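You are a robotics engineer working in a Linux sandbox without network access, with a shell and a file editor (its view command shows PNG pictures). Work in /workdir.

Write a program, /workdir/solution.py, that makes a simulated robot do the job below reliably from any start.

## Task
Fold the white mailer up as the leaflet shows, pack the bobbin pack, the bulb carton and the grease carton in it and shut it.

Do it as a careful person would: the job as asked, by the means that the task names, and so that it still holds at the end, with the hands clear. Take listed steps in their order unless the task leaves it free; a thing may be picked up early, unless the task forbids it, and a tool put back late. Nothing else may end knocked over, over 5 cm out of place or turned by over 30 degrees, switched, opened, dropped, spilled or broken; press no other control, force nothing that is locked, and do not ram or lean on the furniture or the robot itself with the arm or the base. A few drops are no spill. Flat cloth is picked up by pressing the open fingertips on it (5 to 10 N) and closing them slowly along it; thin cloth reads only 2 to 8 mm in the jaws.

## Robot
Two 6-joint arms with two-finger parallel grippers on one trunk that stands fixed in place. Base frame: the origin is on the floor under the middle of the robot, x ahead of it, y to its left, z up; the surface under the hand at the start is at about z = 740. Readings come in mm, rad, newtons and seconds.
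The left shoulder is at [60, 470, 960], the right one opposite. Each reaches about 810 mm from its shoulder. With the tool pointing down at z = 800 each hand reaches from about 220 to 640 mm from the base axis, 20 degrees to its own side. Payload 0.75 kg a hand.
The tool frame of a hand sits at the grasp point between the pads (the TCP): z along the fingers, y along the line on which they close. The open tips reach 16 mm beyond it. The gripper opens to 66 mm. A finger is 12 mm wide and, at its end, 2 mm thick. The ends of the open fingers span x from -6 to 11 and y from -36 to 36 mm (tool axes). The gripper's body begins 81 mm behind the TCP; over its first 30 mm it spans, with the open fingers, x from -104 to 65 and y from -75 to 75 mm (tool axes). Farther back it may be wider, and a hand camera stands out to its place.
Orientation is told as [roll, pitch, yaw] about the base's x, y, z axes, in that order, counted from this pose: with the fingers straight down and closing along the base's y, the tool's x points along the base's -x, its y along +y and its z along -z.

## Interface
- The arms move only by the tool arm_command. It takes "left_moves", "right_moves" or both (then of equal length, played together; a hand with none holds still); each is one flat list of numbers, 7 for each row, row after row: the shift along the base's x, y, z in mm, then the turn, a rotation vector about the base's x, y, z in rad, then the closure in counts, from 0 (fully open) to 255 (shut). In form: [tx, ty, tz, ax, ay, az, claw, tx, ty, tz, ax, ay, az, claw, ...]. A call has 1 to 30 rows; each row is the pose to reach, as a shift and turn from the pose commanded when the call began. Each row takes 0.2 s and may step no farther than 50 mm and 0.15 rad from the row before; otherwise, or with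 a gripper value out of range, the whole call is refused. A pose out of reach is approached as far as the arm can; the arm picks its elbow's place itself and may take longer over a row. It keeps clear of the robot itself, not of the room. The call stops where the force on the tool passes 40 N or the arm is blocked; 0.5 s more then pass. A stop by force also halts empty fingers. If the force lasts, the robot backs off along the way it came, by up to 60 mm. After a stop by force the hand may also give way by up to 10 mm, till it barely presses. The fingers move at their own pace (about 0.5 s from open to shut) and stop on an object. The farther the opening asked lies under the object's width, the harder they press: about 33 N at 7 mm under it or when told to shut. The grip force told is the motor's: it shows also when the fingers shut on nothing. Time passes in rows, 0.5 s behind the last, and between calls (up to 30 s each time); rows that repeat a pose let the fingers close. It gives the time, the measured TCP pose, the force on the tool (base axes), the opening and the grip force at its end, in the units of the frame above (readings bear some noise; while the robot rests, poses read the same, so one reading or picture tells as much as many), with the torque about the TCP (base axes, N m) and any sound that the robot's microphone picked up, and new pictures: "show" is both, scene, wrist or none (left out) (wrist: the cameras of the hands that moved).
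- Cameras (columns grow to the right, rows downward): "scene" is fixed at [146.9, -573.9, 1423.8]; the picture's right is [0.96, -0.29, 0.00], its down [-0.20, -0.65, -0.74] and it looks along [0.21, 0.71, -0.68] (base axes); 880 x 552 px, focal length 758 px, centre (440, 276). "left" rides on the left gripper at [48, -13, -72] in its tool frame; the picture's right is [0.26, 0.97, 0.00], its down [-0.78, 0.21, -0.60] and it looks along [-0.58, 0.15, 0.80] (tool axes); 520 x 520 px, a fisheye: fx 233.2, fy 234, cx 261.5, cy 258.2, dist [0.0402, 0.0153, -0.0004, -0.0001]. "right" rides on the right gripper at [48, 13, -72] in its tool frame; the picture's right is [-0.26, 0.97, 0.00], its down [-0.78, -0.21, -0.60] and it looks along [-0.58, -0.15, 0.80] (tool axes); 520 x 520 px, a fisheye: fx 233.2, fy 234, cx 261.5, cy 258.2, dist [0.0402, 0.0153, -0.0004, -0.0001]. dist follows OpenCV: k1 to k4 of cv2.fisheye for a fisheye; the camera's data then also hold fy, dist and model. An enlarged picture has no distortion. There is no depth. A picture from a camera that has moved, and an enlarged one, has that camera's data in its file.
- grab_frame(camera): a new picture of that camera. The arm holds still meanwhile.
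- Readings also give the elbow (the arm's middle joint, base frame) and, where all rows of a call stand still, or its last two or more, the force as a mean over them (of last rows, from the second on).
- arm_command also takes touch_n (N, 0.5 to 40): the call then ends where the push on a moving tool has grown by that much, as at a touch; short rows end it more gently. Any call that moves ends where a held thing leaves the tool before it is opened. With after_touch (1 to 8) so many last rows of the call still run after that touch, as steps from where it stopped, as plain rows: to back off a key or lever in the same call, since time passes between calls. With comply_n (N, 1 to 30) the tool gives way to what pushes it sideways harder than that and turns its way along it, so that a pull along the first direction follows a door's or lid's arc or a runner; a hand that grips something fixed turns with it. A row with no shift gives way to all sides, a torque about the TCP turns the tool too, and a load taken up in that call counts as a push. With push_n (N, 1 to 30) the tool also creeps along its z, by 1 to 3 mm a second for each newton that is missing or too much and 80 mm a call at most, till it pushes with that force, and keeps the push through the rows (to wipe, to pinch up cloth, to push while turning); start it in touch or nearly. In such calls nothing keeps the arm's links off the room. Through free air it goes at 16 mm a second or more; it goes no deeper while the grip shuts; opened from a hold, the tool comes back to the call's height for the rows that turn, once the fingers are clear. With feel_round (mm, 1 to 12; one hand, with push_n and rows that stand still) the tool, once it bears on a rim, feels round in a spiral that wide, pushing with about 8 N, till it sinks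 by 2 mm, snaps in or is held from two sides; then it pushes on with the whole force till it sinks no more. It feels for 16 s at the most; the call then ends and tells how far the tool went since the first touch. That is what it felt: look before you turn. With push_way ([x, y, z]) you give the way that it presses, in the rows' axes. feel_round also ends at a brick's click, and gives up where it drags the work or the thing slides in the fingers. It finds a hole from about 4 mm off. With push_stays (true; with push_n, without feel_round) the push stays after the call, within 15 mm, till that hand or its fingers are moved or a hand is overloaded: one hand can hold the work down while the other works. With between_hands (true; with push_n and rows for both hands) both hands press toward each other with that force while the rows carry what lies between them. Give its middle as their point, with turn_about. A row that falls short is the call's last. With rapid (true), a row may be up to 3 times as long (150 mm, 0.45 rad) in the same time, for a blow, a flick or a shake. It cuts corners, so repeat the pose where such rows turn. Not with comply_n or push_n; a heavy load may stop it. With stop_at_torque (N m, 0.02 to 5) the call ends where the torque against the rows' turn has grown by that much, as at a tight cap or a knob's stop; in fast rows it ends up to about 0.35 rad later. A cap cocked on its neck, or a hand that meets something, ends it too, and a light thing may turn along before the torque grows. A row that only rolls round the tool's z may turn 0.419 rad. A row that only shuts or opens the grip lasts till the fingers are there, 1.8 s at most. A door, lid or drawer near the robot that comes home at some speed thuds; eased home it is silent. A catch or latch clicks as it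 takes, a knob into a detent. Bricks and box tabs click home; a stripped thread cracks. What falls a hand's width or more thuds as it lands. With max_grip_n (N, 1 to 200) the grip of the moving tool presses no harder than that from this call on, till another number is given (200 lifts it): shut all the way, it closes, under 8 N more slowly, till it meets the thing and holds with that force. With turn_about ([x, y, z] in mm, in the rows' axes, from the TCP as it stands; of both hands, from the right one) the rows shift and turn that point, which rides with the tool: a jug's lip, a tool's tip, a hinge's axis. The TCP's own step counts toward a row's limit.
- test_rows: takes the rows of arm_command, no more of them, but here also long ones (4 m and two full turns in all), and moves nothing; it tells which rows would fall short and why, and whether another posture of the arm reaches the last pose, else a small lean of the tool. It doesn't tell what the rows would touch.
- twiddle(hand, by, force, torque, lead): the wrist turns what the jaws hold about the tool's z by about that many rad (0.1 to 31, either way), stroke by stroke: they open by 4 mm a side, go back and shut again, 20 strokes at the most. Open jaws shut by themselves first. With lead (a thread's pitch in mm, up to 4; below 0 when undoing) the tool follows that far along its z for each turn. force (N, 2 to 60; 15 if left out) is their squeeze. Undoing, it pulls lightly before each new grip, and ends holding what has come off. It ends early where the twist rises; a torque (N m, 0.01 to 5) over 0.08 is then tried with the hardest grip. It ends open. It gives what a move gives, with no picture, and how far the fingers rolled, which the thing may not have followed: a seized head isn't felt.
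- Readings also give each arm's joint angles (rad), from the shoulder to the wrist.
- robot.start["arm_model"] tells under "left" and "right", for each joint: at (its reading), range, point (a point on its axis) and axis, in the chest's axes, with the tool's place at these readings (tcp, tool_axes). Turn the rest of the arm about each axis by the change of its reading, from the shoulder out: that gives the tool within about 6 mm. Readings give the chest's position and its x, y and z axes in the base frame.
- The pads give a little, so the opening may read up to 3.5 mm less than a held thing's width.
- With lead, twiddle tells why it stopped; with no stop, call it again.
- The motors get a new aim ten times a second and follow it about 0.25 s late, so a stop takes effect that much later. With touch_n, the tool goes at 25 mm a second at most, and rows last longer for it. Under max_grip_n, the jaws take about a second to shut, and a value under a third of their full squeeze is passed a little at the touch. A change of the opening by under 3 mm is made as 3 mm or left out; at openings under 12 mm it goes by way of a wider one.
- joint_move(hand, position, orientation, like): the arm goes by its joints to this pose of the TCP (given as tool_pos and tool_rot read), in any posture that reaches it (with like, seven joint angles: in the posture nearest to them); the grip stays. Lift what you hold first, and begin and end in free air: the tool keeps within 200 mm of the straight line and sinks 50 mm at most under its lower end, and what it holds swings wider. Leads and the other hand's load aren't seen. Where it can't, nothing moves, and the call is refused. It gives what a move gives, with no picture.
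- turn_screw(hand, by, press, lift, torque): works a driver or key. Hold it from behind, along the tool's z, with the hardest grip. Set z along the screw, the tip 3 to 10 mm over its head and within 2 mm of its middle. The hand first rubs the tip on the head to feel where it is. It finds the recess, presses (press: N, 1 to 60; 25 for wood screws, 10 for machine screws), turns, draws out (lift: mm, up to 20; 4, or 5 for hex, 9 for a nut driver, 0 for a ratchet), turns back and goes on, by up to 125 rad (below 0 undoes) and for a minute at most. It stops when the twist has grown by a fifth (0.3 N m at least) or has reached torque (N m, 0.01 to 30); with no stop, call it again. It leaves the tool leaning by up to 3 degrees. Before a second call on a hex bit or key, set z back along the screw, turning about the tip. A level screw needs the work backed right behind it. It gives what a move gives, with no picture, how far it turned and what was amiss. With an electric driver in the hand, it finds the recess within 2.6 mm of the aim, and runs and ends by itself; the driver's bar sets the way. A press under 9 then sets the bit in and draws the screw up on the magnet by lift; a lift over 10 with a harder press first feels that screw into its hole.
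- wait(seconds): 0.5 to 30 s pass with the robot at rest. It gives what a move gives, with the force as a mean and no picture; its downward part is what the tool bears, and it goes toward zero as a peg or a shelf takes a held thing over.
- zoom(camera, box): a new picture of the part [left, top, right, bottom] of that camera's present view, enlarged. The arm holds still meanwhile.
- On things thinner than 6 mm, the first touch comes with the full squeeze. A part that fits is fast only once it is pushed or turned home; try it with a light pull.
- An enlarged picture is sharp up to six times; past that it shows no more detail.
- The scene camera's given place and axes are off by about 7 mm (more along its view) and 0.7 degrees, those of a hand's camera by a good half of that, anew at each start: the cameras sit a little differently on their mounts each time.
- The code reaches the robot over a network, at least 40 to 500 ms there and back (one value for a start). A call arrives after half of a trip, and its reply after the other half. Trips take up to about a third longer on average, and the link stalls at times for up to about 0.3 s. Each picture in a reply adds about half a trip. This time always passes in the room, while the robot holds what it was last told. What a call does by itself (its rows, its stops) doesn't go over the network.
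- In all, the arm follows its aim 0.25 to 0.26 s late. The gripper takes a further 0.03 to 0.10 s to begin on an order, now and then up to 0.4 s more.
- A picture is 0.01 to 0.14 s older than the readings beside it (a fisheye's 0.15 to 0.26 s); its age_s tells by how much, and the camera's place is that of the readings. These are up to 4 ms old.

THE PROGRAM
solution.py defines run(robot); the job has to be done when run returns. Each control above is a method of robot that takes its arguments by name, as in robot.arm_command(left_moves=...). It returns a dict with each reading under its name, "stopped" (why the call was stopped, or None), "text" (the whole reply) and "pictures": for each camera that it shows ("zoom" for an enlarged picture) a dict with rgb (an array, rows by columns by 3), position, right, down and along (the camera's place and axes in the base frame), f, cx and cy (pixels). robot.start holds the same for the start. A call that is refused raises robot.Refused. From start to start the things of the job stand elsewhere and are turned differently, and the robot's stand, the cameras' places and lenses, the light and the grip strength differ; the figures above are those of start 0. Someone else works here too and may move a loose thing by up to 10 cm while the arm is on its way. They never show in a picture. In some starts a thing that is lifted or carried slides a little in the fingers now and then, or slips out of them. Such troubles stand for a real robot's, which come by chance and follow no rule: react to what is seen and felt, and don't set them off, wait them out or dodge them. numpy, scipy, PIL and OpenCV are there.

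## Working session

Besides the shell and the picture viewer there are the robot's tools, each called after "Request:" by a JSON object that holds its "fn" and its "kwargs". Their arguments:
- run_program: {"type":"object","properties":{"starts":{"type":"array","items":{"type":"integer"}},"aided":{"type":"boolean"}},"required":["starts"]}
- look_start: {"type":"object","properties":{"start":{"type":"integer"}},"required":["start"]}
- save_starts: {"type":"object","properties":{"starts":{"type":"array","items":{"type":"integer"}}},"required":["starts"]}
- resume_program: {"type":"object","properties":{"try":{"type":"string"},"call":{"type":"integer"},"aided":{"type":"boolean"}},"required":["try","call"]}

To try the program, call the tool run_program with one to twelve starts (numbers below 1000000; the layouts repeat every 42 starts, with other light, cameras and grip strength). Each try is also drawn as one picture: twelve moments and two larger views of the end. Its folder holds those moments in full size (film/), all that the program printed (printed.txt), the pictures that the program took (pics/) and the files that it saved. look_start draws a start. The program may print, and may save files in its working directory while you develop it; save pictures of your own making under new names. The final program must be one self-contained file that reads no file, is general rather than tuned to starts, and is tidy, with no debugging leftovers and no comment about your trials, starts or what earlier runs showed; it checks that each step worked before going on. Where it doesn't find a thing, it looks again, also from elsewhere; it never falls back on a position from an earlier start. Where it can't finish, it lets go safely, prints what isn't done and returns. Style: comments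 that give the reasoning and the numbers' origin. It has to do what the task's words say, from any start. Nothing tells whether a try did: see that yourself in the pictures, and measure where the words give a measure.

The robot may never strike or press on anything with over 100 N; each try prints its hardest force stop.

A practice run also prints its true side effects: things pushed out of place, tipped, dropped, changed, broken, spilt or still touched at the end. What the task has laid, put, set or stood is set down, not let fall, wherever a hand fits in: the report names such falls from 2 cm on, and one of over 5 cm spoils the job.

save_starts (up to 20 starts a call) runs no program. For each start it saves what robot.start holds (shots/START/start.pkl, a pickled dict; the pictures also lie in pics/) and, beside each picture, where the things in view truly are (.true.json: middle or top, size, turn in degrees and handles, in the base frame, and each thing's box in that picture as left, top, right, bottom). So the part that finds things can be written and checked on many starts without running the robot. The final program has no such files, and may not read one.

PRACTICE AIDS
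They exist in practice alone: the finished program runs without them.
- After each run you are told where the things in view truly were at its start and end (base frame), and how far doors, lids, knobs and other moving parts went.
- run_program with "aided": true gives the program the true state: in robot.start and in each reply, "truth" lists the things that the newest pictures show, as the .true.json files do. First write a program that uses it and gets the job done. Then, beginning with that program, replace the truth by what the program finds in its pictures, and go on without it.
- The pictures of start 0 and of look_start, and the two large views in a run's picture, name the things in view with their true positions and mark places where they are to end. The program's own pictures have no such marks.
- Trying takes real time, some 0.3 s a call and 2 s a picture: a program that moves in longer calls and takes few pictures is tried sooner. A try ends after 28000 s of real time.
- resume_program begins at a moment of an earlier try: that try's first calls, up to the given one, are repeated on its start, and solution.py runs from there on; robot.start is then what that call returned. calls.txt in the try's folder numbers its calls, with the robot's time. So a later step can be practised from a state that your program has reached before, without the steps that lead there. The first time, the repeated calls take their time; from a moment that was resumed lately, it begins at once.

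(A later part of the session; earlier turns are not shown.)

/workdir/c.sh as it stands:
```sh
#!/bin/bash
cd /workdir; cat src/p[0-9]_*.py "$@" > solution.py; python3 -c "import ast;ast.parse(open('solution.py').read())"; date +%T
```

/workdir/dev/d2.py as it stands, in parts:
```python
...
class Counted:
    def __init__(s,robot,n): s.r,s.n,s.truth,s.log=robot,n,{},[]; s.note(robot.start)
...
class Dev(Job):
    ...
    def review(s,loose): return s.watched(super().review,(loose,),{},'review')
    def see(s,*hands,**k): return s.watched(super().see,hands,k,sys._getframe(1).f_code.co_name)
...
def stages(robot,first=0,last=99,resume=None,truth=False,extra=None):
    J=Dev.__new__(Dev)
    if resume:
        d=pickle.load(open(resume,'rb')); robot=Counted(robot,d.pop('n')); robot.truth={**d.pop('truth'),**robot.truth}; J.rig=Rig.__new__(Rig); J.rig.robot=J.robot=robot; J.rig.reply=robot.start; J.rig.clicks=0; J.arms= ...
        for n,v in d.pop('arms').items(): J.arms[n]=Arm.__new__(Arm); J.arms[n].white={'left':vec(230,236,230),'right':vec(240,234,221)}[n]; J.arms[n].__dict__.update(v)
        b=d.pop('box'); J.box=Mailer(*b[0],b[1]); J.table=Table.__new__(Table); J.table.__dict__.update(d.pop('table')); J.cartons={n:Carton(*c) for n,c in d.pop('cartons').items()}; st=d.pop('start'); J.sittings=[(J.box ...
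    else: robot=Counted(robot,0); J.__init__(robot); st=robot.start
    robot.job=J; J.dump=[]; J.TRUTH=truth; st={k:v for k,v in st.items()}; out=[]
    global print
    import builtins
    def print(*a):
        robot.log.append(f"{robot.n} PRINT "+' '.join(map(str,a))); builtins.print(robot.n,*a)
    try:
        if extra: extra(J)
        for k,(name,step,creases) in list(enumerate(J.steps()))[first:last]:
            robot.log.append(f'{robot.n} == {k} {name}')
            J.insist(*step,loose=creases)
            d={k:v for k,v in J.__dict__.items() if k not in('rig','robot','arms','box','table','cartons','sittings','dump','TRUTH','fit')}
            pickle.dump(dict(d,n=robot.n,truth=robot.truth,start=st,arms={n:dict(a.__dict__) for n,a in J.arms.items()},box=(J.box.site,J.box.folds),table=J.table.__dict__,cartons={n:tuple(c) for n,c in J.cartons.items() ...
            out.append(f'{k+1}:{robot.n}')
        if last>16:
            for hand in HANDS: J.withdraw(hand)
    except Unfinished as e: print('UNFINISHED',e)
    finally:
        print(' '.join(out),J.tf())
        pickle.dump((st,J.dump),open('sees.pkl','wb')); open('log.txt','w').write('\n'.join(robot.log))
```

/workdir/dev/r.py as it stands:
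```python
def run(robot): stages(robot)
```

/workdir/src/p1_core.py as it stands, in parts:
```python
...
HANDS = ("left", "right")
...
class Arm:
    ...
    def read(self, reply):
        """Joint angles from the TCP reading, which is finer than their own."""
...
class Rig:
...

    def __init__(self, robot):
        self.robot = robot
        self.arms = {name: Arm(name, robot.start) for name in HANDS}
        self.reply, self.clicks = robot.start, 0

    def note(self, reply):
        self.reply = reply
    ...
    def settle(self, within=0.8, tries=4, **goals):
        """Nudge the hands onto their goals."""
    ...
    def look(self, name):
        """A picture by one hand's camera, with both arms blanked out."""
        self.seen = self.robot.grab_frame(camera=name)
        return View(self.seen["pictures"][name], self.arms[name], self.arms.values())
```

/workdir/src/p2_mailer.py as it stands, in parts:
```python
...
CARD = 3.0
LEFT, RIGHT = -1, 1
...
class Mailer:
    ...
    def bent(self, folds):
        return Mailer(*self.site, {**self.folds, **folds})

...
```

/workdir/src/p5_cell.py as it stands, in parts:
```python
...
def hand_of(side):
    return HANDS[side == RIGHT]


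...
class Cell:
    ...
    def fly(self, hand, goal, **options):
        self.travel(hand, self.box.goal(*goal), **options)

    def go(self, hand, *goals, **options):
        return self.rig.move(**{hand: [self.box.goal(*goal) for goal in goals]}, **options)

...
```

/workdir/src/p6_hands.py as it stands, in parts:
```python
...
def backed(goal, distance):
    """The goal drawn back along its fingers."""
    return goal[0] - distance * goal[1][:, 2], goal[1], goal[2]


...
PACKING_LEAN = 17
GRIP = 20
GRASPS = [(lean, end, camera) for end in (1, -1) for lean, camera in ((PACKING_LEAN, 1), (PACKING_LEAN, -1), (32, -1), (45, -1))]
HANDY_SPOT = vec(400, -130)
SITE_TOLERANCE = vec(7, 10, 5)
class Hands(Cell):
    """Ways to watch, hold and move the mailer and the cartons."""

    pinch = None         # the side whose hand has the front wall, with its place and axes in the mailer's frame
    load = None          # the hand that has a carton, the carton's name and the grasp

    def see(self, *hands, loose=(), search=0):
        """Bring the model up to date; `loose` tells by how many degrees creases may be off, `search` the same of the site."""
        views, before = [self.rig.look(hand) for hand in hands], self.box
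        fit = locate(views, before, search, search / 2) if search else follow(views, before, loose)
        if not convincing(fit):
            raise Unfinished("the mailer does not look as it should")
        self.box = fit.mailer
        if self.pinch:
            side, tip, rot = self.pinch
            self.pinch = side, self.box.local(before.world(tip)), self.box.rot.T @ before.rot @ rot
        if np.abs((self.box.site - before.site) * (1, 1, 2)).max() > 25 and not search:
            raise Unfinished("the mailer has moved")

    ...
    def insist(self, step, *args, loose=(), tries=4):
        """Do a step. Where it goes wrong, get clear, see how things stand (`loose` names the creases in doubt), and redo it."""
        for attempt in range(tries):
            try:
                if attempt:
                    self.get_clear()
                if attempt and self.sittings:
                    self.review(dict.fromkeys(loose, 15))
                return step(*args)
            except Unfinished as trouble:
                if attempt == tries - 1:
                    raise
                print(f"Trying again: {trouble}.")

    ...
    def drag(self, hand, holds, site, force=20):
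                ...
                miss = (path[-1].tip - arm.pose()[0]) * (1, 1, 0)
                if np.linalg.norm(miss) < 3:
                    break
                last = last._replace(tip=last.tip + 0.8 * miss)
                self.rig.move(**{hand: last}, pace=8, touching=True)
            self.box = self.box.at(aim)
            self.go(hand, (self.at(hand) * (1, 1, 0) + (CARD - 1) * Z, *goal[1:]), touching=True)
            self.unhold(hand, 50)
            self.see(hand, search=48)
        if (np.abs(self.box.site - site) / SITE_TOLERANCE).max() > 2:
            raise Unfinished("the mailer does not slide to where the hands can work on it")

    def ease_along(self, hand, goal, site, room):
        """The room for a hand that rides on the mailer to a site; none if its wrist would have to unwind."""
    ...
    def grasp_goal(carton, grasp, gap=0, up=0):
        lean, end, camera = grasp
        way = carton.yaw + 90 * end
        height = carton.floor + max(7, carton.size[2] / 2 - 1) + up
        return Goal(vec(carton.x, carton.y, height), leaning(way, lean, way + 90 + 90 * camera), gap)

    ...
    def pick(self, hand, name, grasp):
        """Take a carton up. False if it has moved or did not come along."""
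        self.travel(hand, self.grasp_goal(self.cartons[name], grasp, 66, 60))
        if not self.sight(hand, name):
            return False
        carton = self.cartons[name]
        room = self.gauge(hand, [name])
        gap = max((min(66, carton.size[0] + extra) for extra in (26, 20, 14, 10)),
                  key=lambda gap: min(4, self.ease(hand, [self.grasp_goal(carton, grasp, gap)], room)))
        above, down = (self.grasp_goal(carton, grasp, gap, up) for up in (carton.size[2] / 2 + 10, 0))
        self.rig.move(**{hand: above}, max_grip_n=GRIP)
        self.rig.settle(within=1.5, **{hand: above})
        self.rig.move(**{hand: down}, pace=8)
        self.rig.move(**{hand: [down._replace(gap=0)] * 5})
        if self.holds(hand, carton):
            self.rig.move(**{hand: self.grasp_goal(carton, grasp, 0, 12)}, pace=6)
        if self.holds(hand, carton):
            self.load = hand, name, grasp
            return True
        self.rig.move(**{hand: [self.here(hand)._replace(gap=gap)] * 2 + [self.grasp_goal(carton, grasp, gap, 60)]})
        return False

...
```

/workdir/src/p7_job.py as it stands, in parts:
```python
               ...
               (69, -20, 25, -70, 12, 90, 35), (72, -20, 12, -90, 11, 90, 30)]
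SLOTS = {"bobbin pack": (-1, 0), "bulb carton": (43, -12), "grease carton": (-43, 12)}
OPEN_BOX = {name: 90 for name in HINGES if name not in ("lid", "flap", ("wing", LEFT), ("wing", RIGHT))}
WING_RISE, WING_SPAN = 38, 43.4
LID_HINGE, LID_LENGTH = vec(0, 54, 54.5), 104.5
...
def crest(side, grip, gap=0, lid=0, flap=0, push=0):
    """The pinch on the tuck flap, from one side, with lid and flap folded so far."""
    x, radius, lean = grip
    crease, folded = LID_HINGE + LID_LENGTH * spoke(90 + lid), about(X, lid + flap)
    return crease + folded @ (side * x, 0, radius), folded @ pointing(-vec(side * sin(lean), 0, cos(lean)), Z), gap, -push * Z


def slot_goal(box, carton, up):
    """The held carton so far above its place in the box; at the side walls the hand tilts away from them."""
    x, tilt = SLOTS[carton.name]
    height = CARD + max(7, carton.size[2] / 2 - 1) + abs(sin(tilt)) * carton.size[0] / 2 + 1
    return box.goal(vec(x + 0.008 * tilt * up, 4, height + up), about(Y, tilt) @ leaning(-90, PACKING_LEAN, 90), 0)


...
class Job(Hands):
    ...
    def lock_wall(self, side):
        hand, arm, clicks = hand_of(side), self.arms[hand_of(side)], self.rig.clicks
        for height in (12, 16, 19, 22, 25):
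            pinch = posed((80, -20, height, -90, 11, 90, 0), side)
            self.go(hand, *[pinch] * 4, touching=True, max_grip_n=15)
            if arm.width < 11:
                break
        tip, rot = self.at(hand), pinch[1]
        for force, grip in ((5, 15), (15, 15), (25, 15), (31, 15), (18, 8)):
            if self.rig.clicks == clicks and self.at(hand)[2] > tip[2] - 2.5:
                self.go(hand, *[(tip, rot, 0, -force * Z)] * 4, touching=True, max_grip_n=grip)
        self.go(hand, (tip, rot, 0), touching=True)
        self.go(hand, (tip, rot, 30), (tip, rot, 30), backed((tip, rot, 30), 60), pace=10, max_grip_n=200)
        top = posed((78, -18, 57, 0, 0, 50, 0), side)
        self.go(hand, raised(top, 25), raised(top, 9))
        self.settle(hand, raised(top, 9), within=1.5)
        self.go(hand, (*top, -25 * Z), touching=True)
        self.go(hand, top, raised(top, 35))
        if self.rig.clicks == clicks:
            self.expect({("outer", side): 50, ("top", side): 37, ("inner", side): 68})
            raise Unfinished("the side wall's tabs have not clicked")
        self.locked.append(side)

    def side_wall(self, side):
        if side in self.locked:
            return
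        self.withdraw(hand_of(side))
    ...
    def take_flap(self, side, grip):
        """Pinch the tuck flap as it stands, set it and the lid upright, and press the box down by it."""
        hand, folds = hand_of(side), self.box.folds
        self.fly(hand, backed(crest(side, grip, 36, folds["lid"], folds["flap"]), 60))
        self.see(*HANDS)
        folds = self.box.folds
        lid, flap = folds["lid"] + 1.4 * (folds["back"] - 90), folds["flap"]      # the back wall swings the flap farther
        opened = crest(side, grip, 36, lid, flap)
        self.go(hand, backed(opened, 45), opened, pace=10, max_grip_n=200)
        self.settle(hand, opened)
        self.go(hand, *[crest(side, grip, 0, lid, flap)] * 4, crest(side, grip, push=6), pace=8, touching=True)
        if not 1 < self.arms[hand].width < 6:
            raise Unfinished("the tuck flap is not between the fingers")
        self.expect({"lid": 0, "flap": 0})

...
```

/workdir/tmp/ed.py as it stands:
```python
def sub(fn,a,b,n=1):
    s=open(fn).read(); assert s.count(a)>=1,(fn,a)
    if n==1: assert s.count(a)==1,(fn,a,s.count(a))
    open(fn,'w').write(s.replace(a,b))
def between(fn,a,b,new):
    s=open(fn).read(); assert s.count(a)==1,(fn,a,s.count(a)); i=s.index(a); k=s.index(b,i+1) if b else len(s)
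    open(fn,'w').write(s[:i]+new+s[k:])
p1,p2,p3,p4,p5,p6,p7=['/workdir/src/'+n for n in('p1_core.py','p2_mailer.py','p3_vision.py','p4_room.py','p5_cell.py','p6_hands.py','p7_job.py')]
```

```bash
cd /workdir && cat > tmp/e1.py <<'EOF'
exec(open('/workdir/tmp/ed.py').read())
sub(p6,'''    pinch = None         # the side whose hand has the front wall, with its place and axes in the mailer's frame
    load = None          # the hand that has a carton, the carton's name and the grasp
''','''    def __init__(self, robot):
        super().__init__(robot)
        self.pinch = None        # the side whose hand has the front wall, with its place and axes in the mailer's frame
        self.load = None         # the hand that has a carton, the carton's name and the grasp
        self.sure = {}           # folds that the locked walls fix; fitted anew in each picture they would drift
''')
sub(p6,'''views, before = [self.rig.look(hand) for hand in hands], self.box
''','''views, before = [self.rig.look(hand) for hand in hands], self.box.bent(self.sure)
''')
sub(p6,'''        self.box = fit.mailer
        if self.pinch:''','''        self.box = fit.mailer.bent(self.sure)
        if self.pinch:''')
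sub(p6,'''                self.box = fit.mailer
                return self.find_cartons''','''                self.box = fit.mailer.bent(self.sure)
                return self.find_cartons''')
sub(p6,'''        for attempt in range(tries):
            try:''','''        self.sure = {name: angle for name, angle in self.sure.items() if name not in loose}
        for attempt in range(tries):
            try:''')
sub(p6,'''            self.see(hand, search=48)
''','''            try:
                self.see(hand, search=48)
            except Unfinished:
                self.review({})
''')
sub(p6,'''height = carton.floor + max(7, carton.size[2] / 2 - 1) + up''','''height = carton.floor + carton.size[2] - BITE + up''')
sub(p6,'''GRIP = 20
''','''GRIP = 20
BITE = 8.5
''')
sub(p6,'''for up in (carton.size[2] / 2 + 10, 0))''','''for up in (BITE + 10, 0))''')
sub(p7,'''height = CARD + max(7, carton.size[2] / 2 - 1) + abs''','''height = CARD + carton.size[2] - BITE + abs''')
sub(p7,'''SLOTS = {"bobbin pack": (-1, 0), "bulb carton": (43, -12), "grease carton": (-43, 12)}''','''SLOTS = {"bobbin pack": (2, 0), "bulb carton": (43, -9), "grease carton": (-42, 10)}''')
sub(p7,'''        self.locked.append(side)
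''','''        self.locked.append(side)
        self.sure.update({(part, side): angle for part, angle in LOCKED.items()})
        if len(self.locked) == 2:
            self.sure.update({"front": 89.5, "back": 90, "lid": 0, "flap": 0, ("wing", LEFT): 0, ("wing", RIGHT): 0})
''')
sub(p7,'''WING_RISE, WING_SPAN''','''LOCKED = {"outer": 90, "top": 87, "inner": 93, "front ear": 90, "back ear": 90}
WING_RISE, WING_SPAN''')
between(p7,'''        hand, folds = hand_of(side), self.box.folds
        self.fly(hand, backed(crest(side, grip, 36''','''        self.go(hand, backed(opened, 45), opened, pace=10, max_grip_n=200)
        self.settle(hand, opened)
        self.go(hand, *[crest(''','''        hand, folds = hand_of(side), self.box.folds
        self.fly(hand, backed(crest(side, grip, 48, folds["lid"], folds["flap"]), 60))
        self.see(*HANDS)
        lid, flap = self.box.folds["lid"], self.box.folds["flap"]
        opened = crest(side, grip, 48, lid, flap)
''')
EOF
python3 tmp/e1.py && sed -i 's/J.arms=J.rig.arms={}; J.locked=\[\]/J.arms=J.rig.arms={}; J.locked=[]; J.sure={}; J.pinch=J.load=None/' dev/d2.py && ./c.sh dev/d2.py dev/r.py && cat tmp/dry.py
```

```text
10:16:16
"""Kinematic dry run of the whole job: margins to joint limits, span, room."""
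from lib2 import *
import collections
LIM=dict(lim=10,span=8,q5=16,room=-3)
class Dry(Job):
    def __init__(s,n,seed,noise=1):
        super().__init__(FakeRobot(n)); s.r=r=np.random.default_rng(seed); s.noise=noise; s.rec=collections.defaultdict(lambda:dict()); s.robot.wait=lambda **k:None; s.calls=0; s.acts=[]; s.info={}
        T=things(n); t=T['white mailer']; s.box=Mailer(*t['centre'][:2],t['yaw']); s.T=T
        for a in s.arms.values(): a.offsets=np.radians(r.normal(size=6)*(1,.6,.6,2,2,2))*noise
        s.rig.move=s.move; s.rig.settle=lambda **k:None; s.rig.reply={h+'_torque':[0,0,0] for h in HANDS}; s.rig.look=lambda h:None; s.watch=True
    def move(s,pace=28,touching=False,**o):
        paths={h:(o[h] if isinstance(o[h],list) else [o[h]]) for h in HANDS if h in o}
        fr=sys._getframe(1)
        while fr.f_code.co_name in('move','go','settle','fly','travel','sweep','bear','<listcomp>','unhold'): fr=fr.f_back
        tag=s.tag+':'+fr.f_code.co_name; free=sys._getframe(1).f_code.co_name=='travel'
        plans=s.rig.plan(paths,pace,touching); s.calls+=1
        for h,steps in plans.items():
            a=s.arms[h]; room=s.gauge(h,['mailer',*s.cartons]) if s.watch else None
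            for q,gap,push in steps[::-3]:
                m=dict(lim=np.degrees(min((q-a.limits[:,0]).min(),(a.limits[:,1]-q).min())),span=600-a.span(q))
                if not free: m['q5']=np.degrees(q[4])
                if room: m['room']=room(q,gap)
                R=s.rec[tag+':'+h[0]]
                for k,v in m.items():
                    if v<R.get(k,1e9):
                        R[k]=v
                        if v<LIM[k]: s.info[tag+':'+h[0],k]=f"q{np.degrees(q).round()}@{s.box.local(a.pose(q)[0]).round()} {s.box.site.round()}"+(why(s,h,Goal(*a.pose(q),gap),1,['mailer',*s.cartons]) if k=='room' else '')
            a.q=a.aim=steps[-1][0]; a.gap=steps[-1][1]; a.width=max(a.gap,2.5); a.push=steps[-1][2]
        if fr.f_code.co_name=='lock_wall': s.rig.clicks+=2
        return True
    def see(s,*h,loose=(),search=0):
        b=s.box; s.box=b.at(b.site+s.r.normal(size=3)*(1.2,1.2,.6)*s.noise).bent({k:b.folds[k]+s.r.normal()*3*s.noise for k in loose})
        if s.pinch: side,tip,rot=s.pinch; s.pinch=side,s.box.local(b.world(tip)),s.box.rot.T@b.rot@rot
    def portray(s,count=7): pass
    def holds(s,h,c): return True
    def find_cartons(s,names,views=()):
        for n in names: s.cartons[n]=s.cartons[n]._replace(x=s.last[0],y=s.last[1])
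    def haul(s,h,l,there): s.last=(there.x,there.y); s.acts.append(f'{s.tag}H{h[0]}-{there.name[:3]}'); return super().haul(h,l,there)
    def shift(s,h,g,there): s.acts.append(f'{s.tag}S{h[0]}-{there.name[:3]}'); return super().shift(h,g,there)
    def carry(s,site,up=4):
        if 9<int(s.tag)<13: s.acts.append(f'{s.tag}C{site[1]:.0f}')
        return super().carry(site,up)
    def put(s,a,g): s.last=g.tip; return super().put(a,g)
    def survey(s):
        import lay; s.table=lay.table(s.n); s.cartons=lay.cartons(s.n); s.lookout()
    def go_all(s,last=99):
        global fit_carton
        import lib2; lib2.fit_carton=lambda v,name,floor=740:(s.cartons[name],1)
        for k,(name,step,cr) in list(enumerate(s.steps()))[:last]:
            s.tag=str(k); step[0](*step[1:])
def dry(n,seed,last=99,noise=1):
    J=Dry(n,seed,noise); J.n=n; err=''
    try: J.go_all(last)
    except Unfinished as e: err=f'{J.tag}: {e}'
    return J,err
if __name__=='__main__':
    verbose='-v' in sys.argv
    for n in map(int,[a for a in sys.argv[1:] if a!='-v']):
        t0=time.time(); J,err=dry(n,n)
        print(n,J.calls,f'{time.time()-t0:.0f}s',err,'|',' '.join(('\n   ' if verbose else '')+f"{t} {k}{v:.0f}"+(' '+J.info[t,k].replace('. ',' ').replace('  ',' ') if verbose else '') for t,m in J.rec.items() for k,v in m.items() if v<LIM[k] and 'nip_wing' not in t),flush=True)
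```

```bash
cd /workdir/tmp && (timeout 500 python3 dry.py 19 40 41 8 > d1.txt 2>&1 & timeout 500 python3 dry.py 12 29 5 6 > d2.txt 2>&1; wait; cat d1.txt d2.txt | cut -c1-420)
```

```text
19 289 53s  | 1:pick:r lim7 1:put:r lim8 1:drag:l lim8 1:hold:l lim8 5:press_back_wall:l lim7 8:lock_wall:r room-5 9:lock_wall:l room-5 13:fold_wing:r lim6 16:tuck:l lim8
40 280 37s 16: the lid panel stands at 83 degrees only | 5:press_back_wall:l lim6 7:ear:r lim10 9:lock_wall:l room-4 13:fold_wing:r lim8 16:tuck:l lim2
41 284 39s  | 5:press_back_wall:l lim7 9:grab:r span7 9:lock_wall:l room-6 13:fold_wing:r lim6 16:tuck:l lim5
8 289 33s  | 3:nip_front_wall:l lim10 5:press_back_wall:l lim7 8:lock_wall:r room-3 9:lock_wall:l room-5 13:fold_wing:r lim8 16:tuck:l lim7
12 280 42s  | 5:press_back_wall:l lim8 7:ear:r lim10 8:lock_wall:r room-4 9:lock_wall:l room-3 11:pick:r lim7 11:put:r lim8 13:fold_wing:r lim7 16:tuck:l lim9 16:tuck:r room-6
29 280 39s  | 5:press_back_wall:l lim8 8:lock_wall:r room-5 9:grab:r span7 9:lock_wall:l room-3 13:fold_wing:r lim6 16:tuck:l lim8
5 270 39s  | 5:press_back_wall:l lim7 8:lock_wall:r room-6 9:lock_wall:l room-5 13:fold_wing:r lim6 16:tuck:l lim7 16:tuck:r room-7
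6 298 55s  | 1:pick:r lim3 1:put:r lim5 5:press_back_wall:l lim8 8:lock_wall:r room-5 9:grab:r span5 9:lock_wall:l room-6 11:pick:r lim7 11:put:r lim7 13:fold_wing:r lim8 16:tuck:l lim8 16:tuck:r room-5
```

Request:
{"fn": "run_program", "kwargs": {"starts": [19,40,41,8,12,29], "aided": true}}

```text
start 19: the program ran to its end; ended at 1740 s after 634 calls; force stops 0; side effects: none; picture: runs/095_start19/film.png
truly, at the start (base frame, mm): white mailer middle [254.0, 184.0, 741.0], turned -81.0 degrees; bobbin pack middle [302.0, -170.0, 748.0], turned 156.0 degrees; white mailer inside top [258.0, 185.0, 743.0], turned -81.0 degrees; bulb carton middle [370.0, -78.0, 753.0], turned -55.0 degrees; grease carton middle [464.0, -43.0, 750.0], turned 145.0 degrees; white mailer back wall middle [333.0, 197.0, 741.0], turned to -0.0 degrees (shut 90.0, open 0.0); white mailer lid middle [411.0, 210.0, 741.0], turned to -0.0 degrees (shut 90.0, open 0.0); white mailer left lid wing middle [397.0, 300.0, 741.0], turned to 0.0 degrees (shut 90.0, open 0.0); white mailer right lid wing middle [427.0, 120.0, 741.0], turned to 0.0 degrees (shut 90.0, open 0.0); white mailer left back ear middle [315.0, 299.0, 741.0], turned to 0.0 degrees (shut 90.0, open 0.0); white mailer right back ear middle [349.0, 95.0, 741.0], turned to 0.0 degrees (shut 90.0, open 0.0); white mailer right inner wall middle [281.0, 17.0, 741.0], turned to 0.0 degrees (shut 90.0, open 0.0); white mailer tuck flap middle [485.0, 222.0, 741.0], turned to -0.0 degrees (shut 90.0, open 0.0); white mailer right wall top middle [277.0, 46.0, 741.0], turned to 0.0 degrees (shut 90.0, open 0.0); white mailer left outer wall middle [236.0, 292.0, 741.0], turned to -0.0 degrees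 (shut 90.0, open 0.0); white mailer right outer wall middle [272.0, 75.0, 741.0], turned to -0.0 degrees (shut 90.0, open 0.0)
truly, at the end (base frame, mm): white mailer middle [361.0, 20.0, 741.0], turned -82.0 degrees; white mailer inside top [365.0, 21.0, 743.0], turned -82.0 degrees; white mailer right wall top middle [373.0, -59.0, 795.0], turned to 87.9 degrees (shut 90.0, open 0.0); white mailer right outer wall middle [373.0, -63.0, 768.0], turned to 89.5 degrees (shut 90.0, open 0.0); white mailer right inner wall middle [372.0, -55.0, 769.0], turned to 91.3 degrees (shut 90.0, open 0.0); white mailer right lid wing middle [372.0, -51.0, 773.0], turned to 91.4 degrees (shut 90.0, open 0.0); white mailer left wall top middle [349.0, 99.0, 795.0], turned to 80.6 degrees (shut 90.0, open 0.0); white mailer lid middle [361.0, 20.0, 792.0], turned to 91.3 degrees (shut 90.0, open 0.0); white mailer front wall middle [307.0, 12.0, 768.0], turned to 89.3 degrees (shut 90.0, open 0.0); white mailer tuck flap middle [310.0, 13.0, 767.0], turned to 88.2 degrees (shut 90.0, open 0.0); white mailer left outer wall middle [349.0, 103.0, 768.0], turned to 89.5 degrees (shut 90.0, open 0.0); white mailer left inner wall middle [350.0, 96.0, 770.0], turned to 98.6 degrees (shut 90.0, open 0.0); white mailer left lid wing middle [351.0, 91.0, 773.0], turned to 91.0 degrees (shut 90.0, open 0.0); white mailer back wall middle [414.0, 28.0, 768.0], turned to 91.2 degrees (shut 90.0, open 0.0); mailer leaflet middle [674.0, 127.0, 873.0], turned -86.0 degrees
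truly, parts that move: white mailer back wall turns from 90 (shut) to 0 (open) degrees: -0 at the start, -0.1 to 146.8 on the way, 91.2 at the end; white mailer lid turns from 90 (shut) to 0 (open) degrees: -0 at the start, -1.4 to 91.3 on the way, 91.3 at the end; white mailer left lid wing turns from 90 (shut) to 0 (open) degrees: 0 at the start, -16.6 to 152.5 on the way, 91 at the end; white mailer right lid wing turns from 90 (shut) to 0 (open) degrees: 0 at the start, -0.3 to 153.1 on the way, 91.4 at the end; white mailer left back ear turns from 90 (shut) to 0 (open) degrees: 0 at the start, -25.1 to 144.5 on the way, 89.5 at the end; white mailer right back ear turns from 90 (shut) to 0 (open) degrees: 0 at the start, -25.1 to 147 on the way, 89.5 at the end; white mailer right inner wall turns from 90 (shut) to 0 (open) degrees: 0 at the start, 0 to 109.3 on the way, 91.3 at the end; white mailer tuck flap turns from 90 (shut) to 0 (open) degrees: -0 at the start, -1.5 to 128.9 on the way, 88.2 at the end
54   cal [252.4 185.2 -80.3] [-1.6  1.2  0.7] 0.79 [16]
157   cal [303.9 111.5 -83.6] [-1.1  0.5  0.4] 0.97 [16, 14]
634 1:54 2:157 3:202 4:241 5:270 6:288 7:325 8:351 9:392 10:443 11:461 12:483 13:499 14:537 15:560 16:596 17:630 front89 back91 lid91 flap88 feL90 beL90 oL90 tL81 iL99 wL91 feR90 beR90 oR90 tR88 iR91 wR91

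start 40: the program ran to its end; ended at 1778 s after 631 calls; force stops 0; side effects: none; picture: runs/095_start40/film.png
truly, at the start (base frame, mm): white mailer middle [390.0, 159.0, 741.0], turned 12.0 degrees; bobbin pack middle [303.0, -163.0, 748.0], turned 25.0 degrees; white mailer inside top [389.0, 163.0, 743.0], turned 12.0 degrees; bulb carton middle [468.0, -200.0, 753.0], turned -63.0 degrees; grease carton middle [425.0, -123.0, 750.0], turned -65.0 degrees; white mailer left outer wall middle [282.0, 136.0, 741.0], turned to -0.0 degrees (shut 90.0, open 0.0); white mailer left back ear middle [272.0, 215.0, 741.0], turned to 0.0 degrees (shut 90.0, open 0.0); white mailer left wall top middle [253.0, 130.0, 741.0], turned to 0.0 degrees (shut 90.0, open 0.0); white mailer left inner wall middle [224.0, 124.0, 741.0], turned to 0.0 degrees (shut 90.0, open 0.0); white mailer back wall middle [373.0, 238.0, 741.0], turned to -0.0 degrees (shut 90.0, open 0.0); white mailer left front ear middle [305.0, 60.0, 741.0], turned to -0.0 degrees (shut 90.0, open 0.0); white mailer front wall middle [407.0, 81.0, 741.0], turned to 0.0 degrees (shut 90.0, open 0.0); white mailer left lid wing middle [267.0, 297.0, 741.0], turned to 0.0 degrees (shut 90.0, open 0.0); white mailer lid middle [356.0, 315.0, 741.0], turned to -0.0 degrees (shut 90.0, open 0.0); white mailer right outer wall middle [497.0, 183.0, 741.0], turned to -0.0 degrees (shut 90.0, open 0.0); white mailer right back ear middle [474.0, 259.0, 741.0], turned to 0.0 degrees (shut 90.0, open 0.0)
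truly, at the end (base frame, mm): white mailer right wall top middle [377.0, -66.0, 795.0], turned to 85.3 degrees (shut 90.0, open 0.0); white mailer right outer wall middle [377.0, -69.0, 768.0], turned to 89.5 degrees (shut 90.0, open 0.0); white mailer right inner wall middle [376.0, -62.0, 769.0], turned to 93.9 degrees (shut 90.0, open 0.0); white mailer right lid wing middle [376.0, -58.0, 773.0], turned to 89.4 degrees (shut 90.0, open 0.0); white mailer lid middle [367.0, 14.0, 792.0], turned to 91.3 degrees (shut 90.0, open 0.0); white mailer front wall middle [313.0, 7.0, 768.0], turned to 89.2 degrees (shut 90.0, open 0.0); white mailer tuck flap middle [316.0, 8.0, 767.0], turned to 88.2 degrees (shut 90.0, open 0.0); white mailer left wall top middle [357.0, 94.0, 795.0], turned to 86.6 degrees (shut 90.0, open 0.0); white mailer left outer wall middle [357.0, 97.0, 768.0], turned to 89.5 degrees (shut 90.0, open 0.0); white mailer left inner wall middle [358.0, 90.0, 769.0], turned to 92.6 degrees (shut 90.0, open 0.0); white mailer left lid wing middle [358.0, 86.0, 773.0], turned to 88.8 degrees (shut 90.0, open 0.0); white mailer back wall middle [420.0, 20.0, 768.0], turned to 91.3 degrees (shut 90.0, open 0.0)
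truly, parts that move: white mailer left outer wall turns from 90 (shut) to 0 (open) degrees: -0 at the start, -0.2 to 90.5 on the way, 89.5 at the end; white mailer left back ear turns from 90 (shut) to 0 (open) degrees: 0 at the start, -27.7 to 137.9 on the way, 89.5 at the end; white mailer left wall top turns from 90 (shut) to 0 (open) degrees: 0 at the start, 0 to 99.1 on the way, 86.6 at the end; white mailer left inner wall turns from 90 (shut) to 0 (open) degrees: 0 at the start, -0.1 to 108.5 on the way, 92.6 at the end; white mailer back wall turns from 90 (shut) to 0 (open) degrees: -0 at the start, -0.1 to 147.6 on the way, 91.3 at the end; white mailer left front ear turns from 90 (shut) to 0 (open) degrees: -0 at the start, -20.1 to 144 on the way, 89.5 at the end; white mailer front wall turns from 90 (shut) to 0 (open) degrees: 0 at the start, 0 to 145.3 on the way, 89.2 at the end; white mailer left lid wing turns from 90 (shut) to 0 (open) degrees: 0 at the start, -15.4 to 148.3 on the way, 88.8 at the end
51   cal [388.5 158.1  12.2] [-1.5 -0.9  0.2] 0.53 [18]
140   cal [322.6 118.3 -84.3] [ 0.6 -0.7 -0.3] 0.57 [18, 14]
631 1:51 2:140 3:200 4:240 5:284 6:303 7:340 8:365 9:409 10:459 11:478 12:497 13:513 14:551 15:571 16:593 17:627 front89 back91 lid91 flap88 feL90 beL90 oL90 tL87 iL93 wL89 feR90 beR90 oR90 tR85 iR94 wR89

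start 41: the program ran to its end; ended at 1881 s after 636 calls; force stops 0; side effects: none; picture: runs/095_start41/film.png
truly, at the start (base frame, mm): white mailer middle [313.0, 87.0, 741.0], turned -92.0 degrees; bobbin pack middle [524.0, -64.0, 748.0], turned -11.0 degrees; white mailer inside top [317.0, 87.0, 743.0], turned -92.0 degrees; bulb carton middle [443.0, -172.0, 753.0], turned 154.0 degrees; grease carton middle [601.0, -137.0, 750.0], turned -173.0 degrees; white mailer left back ear middle [395.0, 188.0, 741.0], turned to 0.0 degrees (shut 90.0, open 0.0); white mailer left outer wall middle [316.0, 197.0, 741.0], turned to -0.0 degrees (shut 90.0, open 0.0); white mailer left wall top middle [317.0, 226.0, 741.0], turned to 0.0 degrees (shut 90.0, open 0.0); white mailer left inner wall middle [318.0, 256.0, 741.0], turned to 0.0 degrees (shut 90.0, open 0.0); white mailer left lid wing middle [476.0, 173.0, 741.0], turned to 0.0 degrees (shut 90.0, open 0.0); white mailer back wall middle [394.0, 84.0, 741.0], turned to -0.0 degrees (shut 90.0, open 0.0); white mailer lid middle [472.0, 82.0, 741.0], turned to -0.0 degrees (shut 90.0, open 0.0); white mailer left front ear middle [237.0, 193.0, 741.0], turned to -0.0 degrees (shut 90.0, open 0.0); white mailer front wall middle [233.0, 89.0, 741.0], turned to -0.0 degrees (shut 90.0, open 0.0); white mailer tuck flap middle [547.0, 79.0, 741.0], turned to -0.0 degrees (shut 90.0, open 0.0); white mailer right back ear middle [389.0, -19.0, 741.0], turned to 0.0 degrees (shut 90.0, open 0.0)
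truly, at the end (base frame, mm): white mailer middle [359.0, 15.0, 741.0], turned -81.0 degrees; white mailer inside top [363.0, 16.0, 743.0], turned -81.0 degrees; white mailer right wall top middle [371.0, -64.0, 795.0], turned to 87.1 degrees (shut 90.0, open 0.0); white mailer right outer wall middle [372.0, -68.0, 768.0], turned to 89.5 degrees (shut 90.0, open 0.0); white mailer right inner wall middle [371.0, -61.0, 769.0], turned to 92.1 degrees (shut 90.0, open 0.0); white mailer right lid wing middle [370.0, -57.0, 773.0], turned to 88.8 degrees (shut 90.0, open 0.0); white mailer lid middle [360.0, 15.0, 792.0], turned to 91.2 degrees (shut 90.0, open 0.0); white mailer left wall top middle [347.0, 94.0, 795.0], turned to 85.5 degrees (shut 90.0, open 0.0); white mailer front wall middle [306.0, 7.0, 768.0], turned to 89.2 degrees (shut 90.0, open 0.0); white mailer tuck flap middle [308.0, 7.0, 767.0], turned to 88.3 degrees (shut 90.0, open 0.0); white mailer left outer wall middle [347.0, 98.0, 768.0], turned to 89.5 degrees (shut 90.0, open 0.0); white mailer left inner wall middle [348.0, 90.0, 769.0], turned to 93.7 degrees (shut 90.0, open 0.0); white mailer left lid wing middle [348.0, 86.0, 773.0], turned to 89.0 degrees (shut 90.0, open 0.0); white mailer back wall middle [412.0, 23.0, 768.0], turned to 91.3 degrees (shut 90.0, open 0.0)
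truly, parts that move: white mailer left back ear turns from 90 (shut) to 0 (open) degrees: 0 at the start, -28.1 to 140.5 on the way, 89.5 at the end; white mailer left outer wall turns from 90 (shut) to 0 (open) degrees: -0 at the start, -0.2 to 90.3 on the way, 89.5 at the end; white mailer left wall top turns from 90 (shut) to 0 (open) degrees: 0 at the start, 0 to 98.9 on the way, 85.5 at the end; white mailer left inner wall turns from 90 (shut) to 0 (open) degrees: 0 at the start, -0.1 to 109.2 on the way, 93.7 at the end; white mailer left lid wing turns from 90 (shut) to 0 (open) degrees: 0 at the start, -15.4 to 149.2 on the way, 89 at the end; white mailer back wall turns from 90 (shut) to 0 (open) degrees: -0 at the start, -0.1 to 148.3 on the way, 91.3 at the end; white mailer lid turns from 90 (shut) to 0 (open) degrees: -0 at the start, -2.2 to 91.3 on the way, 91.2 at the end; white mailer left front ear turns from 90 (shut) to 0 (open) degrees: -0 at the start, -18.2 to 141.9 on the way, 89.5 at the end
52   cal [310.   88.4 -91.4] [-3.   1.4  0.6] 0.5 [18]
121   cal [308.9 114.9 -92.6] [-3.1  1.9  0.4] 0.5 [18, 14]
636 1:52 2:121 3:170 4:221 5:263 6:282 7:318 8:343 9:380 10:430 11:464 12:489 13:520 14:556 15:579 16:598 17:632 front89 back91 lid91 flap88 feL90 beL90 oL90 tL86 iL94 wL89 feR90 beR90 oR90 tR87 iR92 wR89

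start 8: the program ran to its end; ended at 1803 s after 641 calls; force stops 0; side effects: none; picture: runs/095_start8/film.png
truly, at the start (base frame, mm): white mailer middle [312.0, 184.0, 741.0], turned -88.0 degrees; bobbin pack middle [433.0, -61.0, 748.0], turned 12.0 degrees; white mailer inside top [316.0, 184.0, 743.0], turned -88.0 degrees; bulb carton middle [483.0, -178.0, 753.0], turned -77.0 degrees; grease carton middle [354.0, -116.0, 750.0], turned 153.0 degrees; white mailer back wall middle [393.0, 187.0, 741.0], turned to -0.0 degrees (shut 90.0, open 0.0); white mailer right inner wall middle [319.0, 15.0, 741.0], turned to 0.0 degrees (shut 90.0, open 0.0); white mailer left back ear middle [387.0, 290.0, 741.0], turned to 0.0 degrees (shut 90.0, open 0.0); white mailer left outer wall middle [308.0, 294.0, 741.0], turned to -0.0 degrees (shut 90.0, open 0.0); white mailer lid middle [471.0, 190.0, 741.0], turned to -0.0 degrees (shut 90.0, open 0.0); white mailer left lid wing middle [469.0, 281.0, 741.0], turned to 0.0 degrees (shut 90.0, open 0.0); white mailer left wall top middle [306.0, 323.0, 741.0], turned to 0.0 degrees (shut 90.0, open 0.0); white mailer right back ear middle [395.0, 83.0, 741.0], turned to 0.0 degrees (shut 90.0, open 0.0); white mailer right wall top middle [318.0, 44.0, 741.0], turned to 0.0 degrees (shut 90.0, open 0.0); white mailer front wall middle [232.0, 180.0, 741.0], turned to 0.0 degrees (shut 90.0, open 0.0); white mailer right outer wall middle [316.0, 74.0, 741.0], turned to -0.0 degrees (shut 90.0, open 0.0)
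truly, at the end (base frame, mm): white mailer middle [363.0, 17.0, 741.0], turned -83.0 degrees; white mailer right wall top middle [372.0, -63.0, 795.0], turned to 86.6 degrees (shut 90.0, open 0.0); white mailer right outer wall middle [372.0, -66.0, 768.0], turned to 89.5 degrees (shut 90.0, open 0.0); white mailer right inner wall middle [371.0, -59.0, 769.0], turned to 92.6 degrees (shut 90.0, open 0.0); white mailer right lid wing middle [371.0, -55.0, 773.0], turned to 90.5 degrees (shut 90.0, open 0.0); white mailer left wall top middle [354.0, 97.0, 795.0], turned to 86.7 degrees (shut 90.0, open 0.0); white mailer lid middle [363.0, 17.0, 792.0], turned to 91.3 degrees (shut 90.0, open 0.0); white mailer front wall middle [309.0, 11.0, 768.0], turned to 89.3 degrees (shut 90.0, open 0.0); white mailer tuck flap middle [312.0, 11.0, 767.0], turned to 88.2 degrees (shut 90.0, open 0.0); white mailer left outer wall middle [353.0, 100.0, 768.0], turned to 89.5 degrees (shut 90.0, open 0.0); white mailer left inner wall middle [354.0, 93.0, 769.0], turned to 92.5 degrees (shut 90.0, open 0.0); white mailer left lid wing middle [355.0, 89.0, 773.0], turned to 89.0 degrees (shut 90.0, open 0.0); white mailer back wall middle [416.0, 23.0, 768.0], turned to 91.2 degrees (shut 90.0, open 0.0); mailer leaflet middle [667.0, 243.0, 873.0], turned -85.0 degrees
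truly, parts that move: white mailer back wall turns from 90 (shut) to 0 (open) degrees: -0 at the start, -0 to 146.7 on the way, 91.2 at the end; white mailer right inner wall turns from 90 (shut) to 0 (open) degrees: 0 at the start, -0.1 to 108.8 on the way, 92.6 at the end; white mailer left back ear turns from 90 (shut) to 0 (open) degrees: 0 at the start, -24.9 to 139.2 on the way, 89.5 at the end; white mailer left outer wall turns from 90 (shut) to 0 (open) degrees: -0 at the start, -0.2 to 90.5 on the way, 89.5 at the end; white mailer lid turns from 90 (shut) to 0 (open) degrees: -0 at the start, -1.3 to 91.4 on the way, 91.3 at the end; white mailer left lid wing turns from 90 (shut) to 0 (open) degrees: 0 at the start, -16.5 to 150.6 on the way, 89 at the end; white mailer left wall top turns from 90 (shut) to 0 (open) degrees: 0 at the start, 0 to 98.5 on the way, 86.7 at the end; white mailer right back ear turns from 90 (shut) to 0 (open) degrees: 0 at the start, -24.9 to 146.2 on the way, 89.5 at the end
50   cal [312.7 185.2 -87.4] [0.7 1.2 0.6] 0.67 [18]
132   cal [303.5 114.6 -87.1] [ 1.5  1.6 -0.1] 0.69 [18, 14]
236 Trying again: the mailer has moved.
641 1:50 2:132 3:180 4:268 5:297 6:314 7:353 8:379 9:424 10:475 11:491 12:505 13:523 14:561 15:581 16:603 17:637 front89 back91 lid91 flap88 feL90 beL90 oL90 tL87 iL92 wL89 feR90 beR90 oR90 tR87 iR93 wR90

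start 12: the program ran to its end; ended at 1758 s after 625 calls; force stops 0; side effects: none; picture: runs/095_start12/film.png
truly, at the start (base frame, mm): white mailer middle [339.0, 206.0, 741.0], turned -30.0 degrees; bobbin pack middle [461.0, -36.0, 748.0], turned -57.0 degrees; white mailer inside top [341.0, 210.0, 743.0], turned -30.0 degrees; bulb carton middle [543.0, -159.0, 753.0], turned 113.0 degrees; grease carton middle [363.0, -142.0, 750.0], turned -120.0 degrees; white mailer right back ear middle [468.0, 222.0, 741.0], turned to 0.0 degrees (shut 90.0, open 0.0); white mailer back wall middle [380.0, 276.0, 741.0], turned to -0.0 degrees (shut 90.0, open 0.0); white mailer right outer wall middle [433.0, 151.0, 741.0], turned to -0.0 degrees (shut 90.0, open 0.0); white mailer right lid wing middle [499.0, 299.0, 741.0], turned to 0.0 degrees (shut 90.0, open 0.0); white mailer right wall top middle [459.0, 135.0, 741.0], turned to 0.0 degrees (shut 90.0, open 0.0); white mailer lid middle [420.0, 344.0, 741.0], turned to -0.0 degrees (shut 90.0, open 0.0); white mailer right inner wall middle [484.0, 121.0, 741.0], turned to 0.0 degrees (shut 90.0, open 0.0); white mailer right front ear middle [388.0, 86.0, 741.0], turned to -0.0 degrees (shut 90.0, open 0.0); white mailer front wall middle [298.0, 137.0, 741.0], turned to 0.0 degrees (shut 90.0, open 0.0); white mailer left back ear middle [290.0, 327.0, 741.0], turned to 0.0 degrees (shut 90.0, open 0.0); white mailer tuck flap middle [458.0, 409.0, 741.0], turned to 0.0 degrees (shut 90.0, open 0.0)
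truly, at the end (base frame, mm): white mailer middle [365.0, 16.0, 741.0], turned -82.0 degrees; white mailer inside top [369.0, 17.0, 743.0], turned -82.0 degrees; white mailer right wall top middle [377.0, -63.0, 795.0], turned to 88.0 degrees (shut 90.0, open 0.0); white mailer right outer wall middle [377.0, -66.0, 768.0], turned to 89.5 degrees (shut 90.0, open 0.0); white mailer right inner wall middle [376.0, -59.0, 769.0], turned to 91.3 degrees (shut 90.0, open 0.0); white mailer right lid wing middle [376.0, -55.0, 773.0], turned to 88.8 degrees (shut 90.0, open 0.0); white mailer lid middle [366.0, 16.0, 792.0], turned to 91.5 degrees (shut 90.0, open 0.0); white mailer front wall middle [312.0, 9.0, 768.0], turned to 89.4 degrees (shut 90.0, open 0.0); white mailer tuck flap middle [315.0, 9.0, 767.0], turned to 88.0 degrees (shut 90.0, open 0.0); white mailer left wall top middle [354.0, 96.0, 795.0], turned to 81.0 degrees (shut 90.0, open 0.0); white mailer left outer wall middle [354.0, 99.0, 768.0], turned to 89.5 degrees (shut 90.0, open 0.0); white mailer left inner wall middle [355.0, 92.0, 770.0], turned to 98.1 degrees (shut 90.0, open 0.0); white mailer left lid wing middle [356.0, 88.0, 773.0], turned to 89.1 degrees (shut 90.0, open 0.0); white mailer back wall middle [418.0, 24.0, 768.0], turned to 91.1 degrees (shut 90.0, open 0.0)
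truly, parts that move: white mailer right back ear turns from 90 (shut) to 0 (open) degrees: 0 at the start, -26.5 to 141.9 on the way, 89.5 at the end; white mailer back wall turns from 90 (shut) to 0 (open) degrees: -0 at the start, -0 to 147.2 on the way, 91.1 at the end; white mailer right outer wall turns from 90 (shut) to 0 (open) degrees: -0 at the start, -0.2 to 90.5 on the way, 89.5 at the end; white mailer right lid wing turns from 90 (shut) to 0 (open) degrees: 0 at the start, 0 to 150.2 on the way, 88.8 at the end; white mailer right wall top turns from 90 (shut) to 0 (open) degrees: 0 at the start, -1.1 to 89.5 on the way, 88 at the end; white mailer lid turns from 90 (shut) to 0 (open) degrees: -0 at the start, -1.2 to 91.5 on the way, 91.5 at the end; white mailer right inner wall turns from 90 (shut) to 0 (open) degrees: 0 at the start, 0 to 109.4 on the way, 91.3 at the end; white mailer right front ear turns from 90 (shut) to 0 (open) degrees: -0 at the start, -21.6 to 139.4 on the way, 89.5 at the end
51   cal [337.5 208.1 -30.1] [-1.5  2.1 -0.1] 0.57 [18]
130   cal [311.1 117.8 -86.4] [0.1 2.8 0.6] 0.63 [18, 14]
625 1:51 2:130 3:177 4:229 5:259 6:277 7:312 8:337 9:380 10:433 11:469 12:483 13:500 14:535 15:558 16:591 17:621 front89 back91 lid92 flap88 feL90 beL90 oL90 tL81 iL98 wL89 feR90 beR90 oR90 tR88 iR91 wR89

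start 29: the program ran to its end; ended at 2008 s after 649 calls; force stops 0; side effects: none; picture: runs/095_start29/film.png
truly, at the start (base frame, mm): white mailer middle [448.0, 202.0, 741.0], turned -163.0 degrees; bobbin pack middle [334.0, -93.0, 748.0], turned -80.0 degrees; white mailer inside top [449.0, 198.0, 743.0], turned -163.0 degrees; bulb carton middle [460.0, -124.0, 753.0], turned -33.0 degrees; grease carton middle [283.0, -185.0, 750.0], turned 7.0 degrees; white mailer right lid wing middle [408.0, 22.0, 741.0], turned to 0.0 degrees (shut 90.0, open 0.0); white mailer right wall top middle [314.0, 161.0, 741.0], turned to 0.0 degrees (shut 90.0, open 0.0); white mailer right outer wall middle [343.0, 170.0, 741.0], turned to -0.0 degrees (shut 90.0, open 0.0); white mailer right back ear middle [372.0, 96.0, 741.0], turned to 0.0 degrees (shut 90.0, open 0.0); white mailer tuck flap middle [517.0, -22.0, 741.0], turned to -0.0 degrees (shut 90.0, open 0.0); white mailer right inner wall middle [286.0, 152.0, 741.0], turned to 0.0 degrees (shut 90.0, open 0.0); white mailer lid middle [495.0, 50.0, 741.0], turned to -0.0 degrees (shut 90.0, open 0.0); white mailer right front ear middle [326.0, 247.0, 741.0], turned to -0.0 degrees (shut 90.0, open 0.0); white mailer back wall middle [472.0, 125.0, 741.0], turned to -0.0 degrees (shut 90.0, open 0.0); white mailer front wall middle [424.0, 279.0, 741.0], turned to 0.0 degrees (shut 90.0, open 0.0); white mailer left lid wing middle [582.0, 76.0, 741.0], turned to 0.0 degrees (shut 90.0, open 0.0)
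truly, at the end (base frame, mm): white mailer middle [365.0, 17.0, 741.0], turned -84.0 degrees; white mailer right wall top middle [372.0, -63.0, 795.0], turned to 86.6 degrees (shut 90.0, open 0.0); white mailer right outer wall middle [373.0, -66.0, 768.0], turned to 89.5 degrees (shut 90.0, open 0.0); white mailer right inner wall middle [372.0, -59.0, 769.0], turned to 92.6 degrees (shut 90.0, open 0.0); white mailer right lid wing middle [372.0, -54.0, 773.0], turned to 91.1 degrees (shut 90.0, open 0.0); white mailer lid middle [365.0, 17.0, 792.0], turned to 91.2 degrees (shut 90.0, open 0.0); white mailer left wall top middle [357.0, 97.0, 795.0], turned to 85.9 degrees (shut 90.0, open 0.0); white mailer front wall middle [311.0, 12.0, 768.0], turned to 89.2 degrees (shut 90.0, open 0.0); white mailer tuck flap middle [314.0, 12.0, 767.0], turned to 88.3 degrees (shut 90.0, open 0.0); white mailer left outer wall middle [357.0, 100.0, 768.0], turned to 89.5 degrees (shut 90.0, open 0.0); white mailer left inner wall middle [357.0, 93.0, 769.0], turned to 93.3 degrees (shut 90.0, open 0.0); white mailer left lid wing middle [358.0, 89.0, 773.0], turned to 89.6 degrees (shut 90.0, open 0.0); white mailer back wall middle [418.0, 22.0, 768.0], turned to 91.3 degrees (shut 90.0, open 0.0)
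truly, parts that move: white mailer right lid wing turns from 90 (shut) to 0 (open) degrees: 0 at the start, -0.7 to 152.5 on the way, 91.1 at the end; white mailer right wall top turns from 90 (shut) to 0 (open) degrees: 0 at the start, -1.1 to 94.7 on the way, 86.6 at the end; white mailer right outer wall turns from 90 (shut) to 0 (open) degrees: -0 at the start, -0.2 to 90.5 on the way, 89.5 at the end; white mailer right back ear turns from 90 (shut) to 0 (open) degrees: 0 at the start, -27.4 to 145.1 on the way, 89.5 at the end; white mailer tuck flap turns from 90 (shut) to 0 (open) degrees: -0 at the start, -0.1 to 125.3 on the way, 88.3 at the end; white mailer right inner wall turns from 90 (shut) to 0 (open) degrees: 0 at the start, 0 to 108.3 on the way, 92.6 at the end; white mailer lid turns from 90 (shut) to 0 (open) degrees: -0 at the start, -1.4 to 91.3 on the way, 91.2 at the end; white mailer right front ear turns from 90 (shut) to 0 (open) degrees: -0 at the start, -21.7 to 138.2 on the way, 89.5 at the end
55   cal [ 448.3  200.9 -162.7] [ 0.3 -1.1  0.3] 0.47 [18]
150   cal [312.9 117.7 -89. ] [ 0.9 -0.3 -0. ] 0.55 [18, 14]
649 1:55 2:150 3:196 4:259 5:286 6:303 7:340 8:377 9:422 10:473 11:495 12:517 13:533 14:571 15:593 16:615 17:645 front89 back91 lid91 flap88 feL90 beL90 oL90 tL86 iL93 wL90 feR90 beR90 oR90 tR87 iR93 wR91
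```

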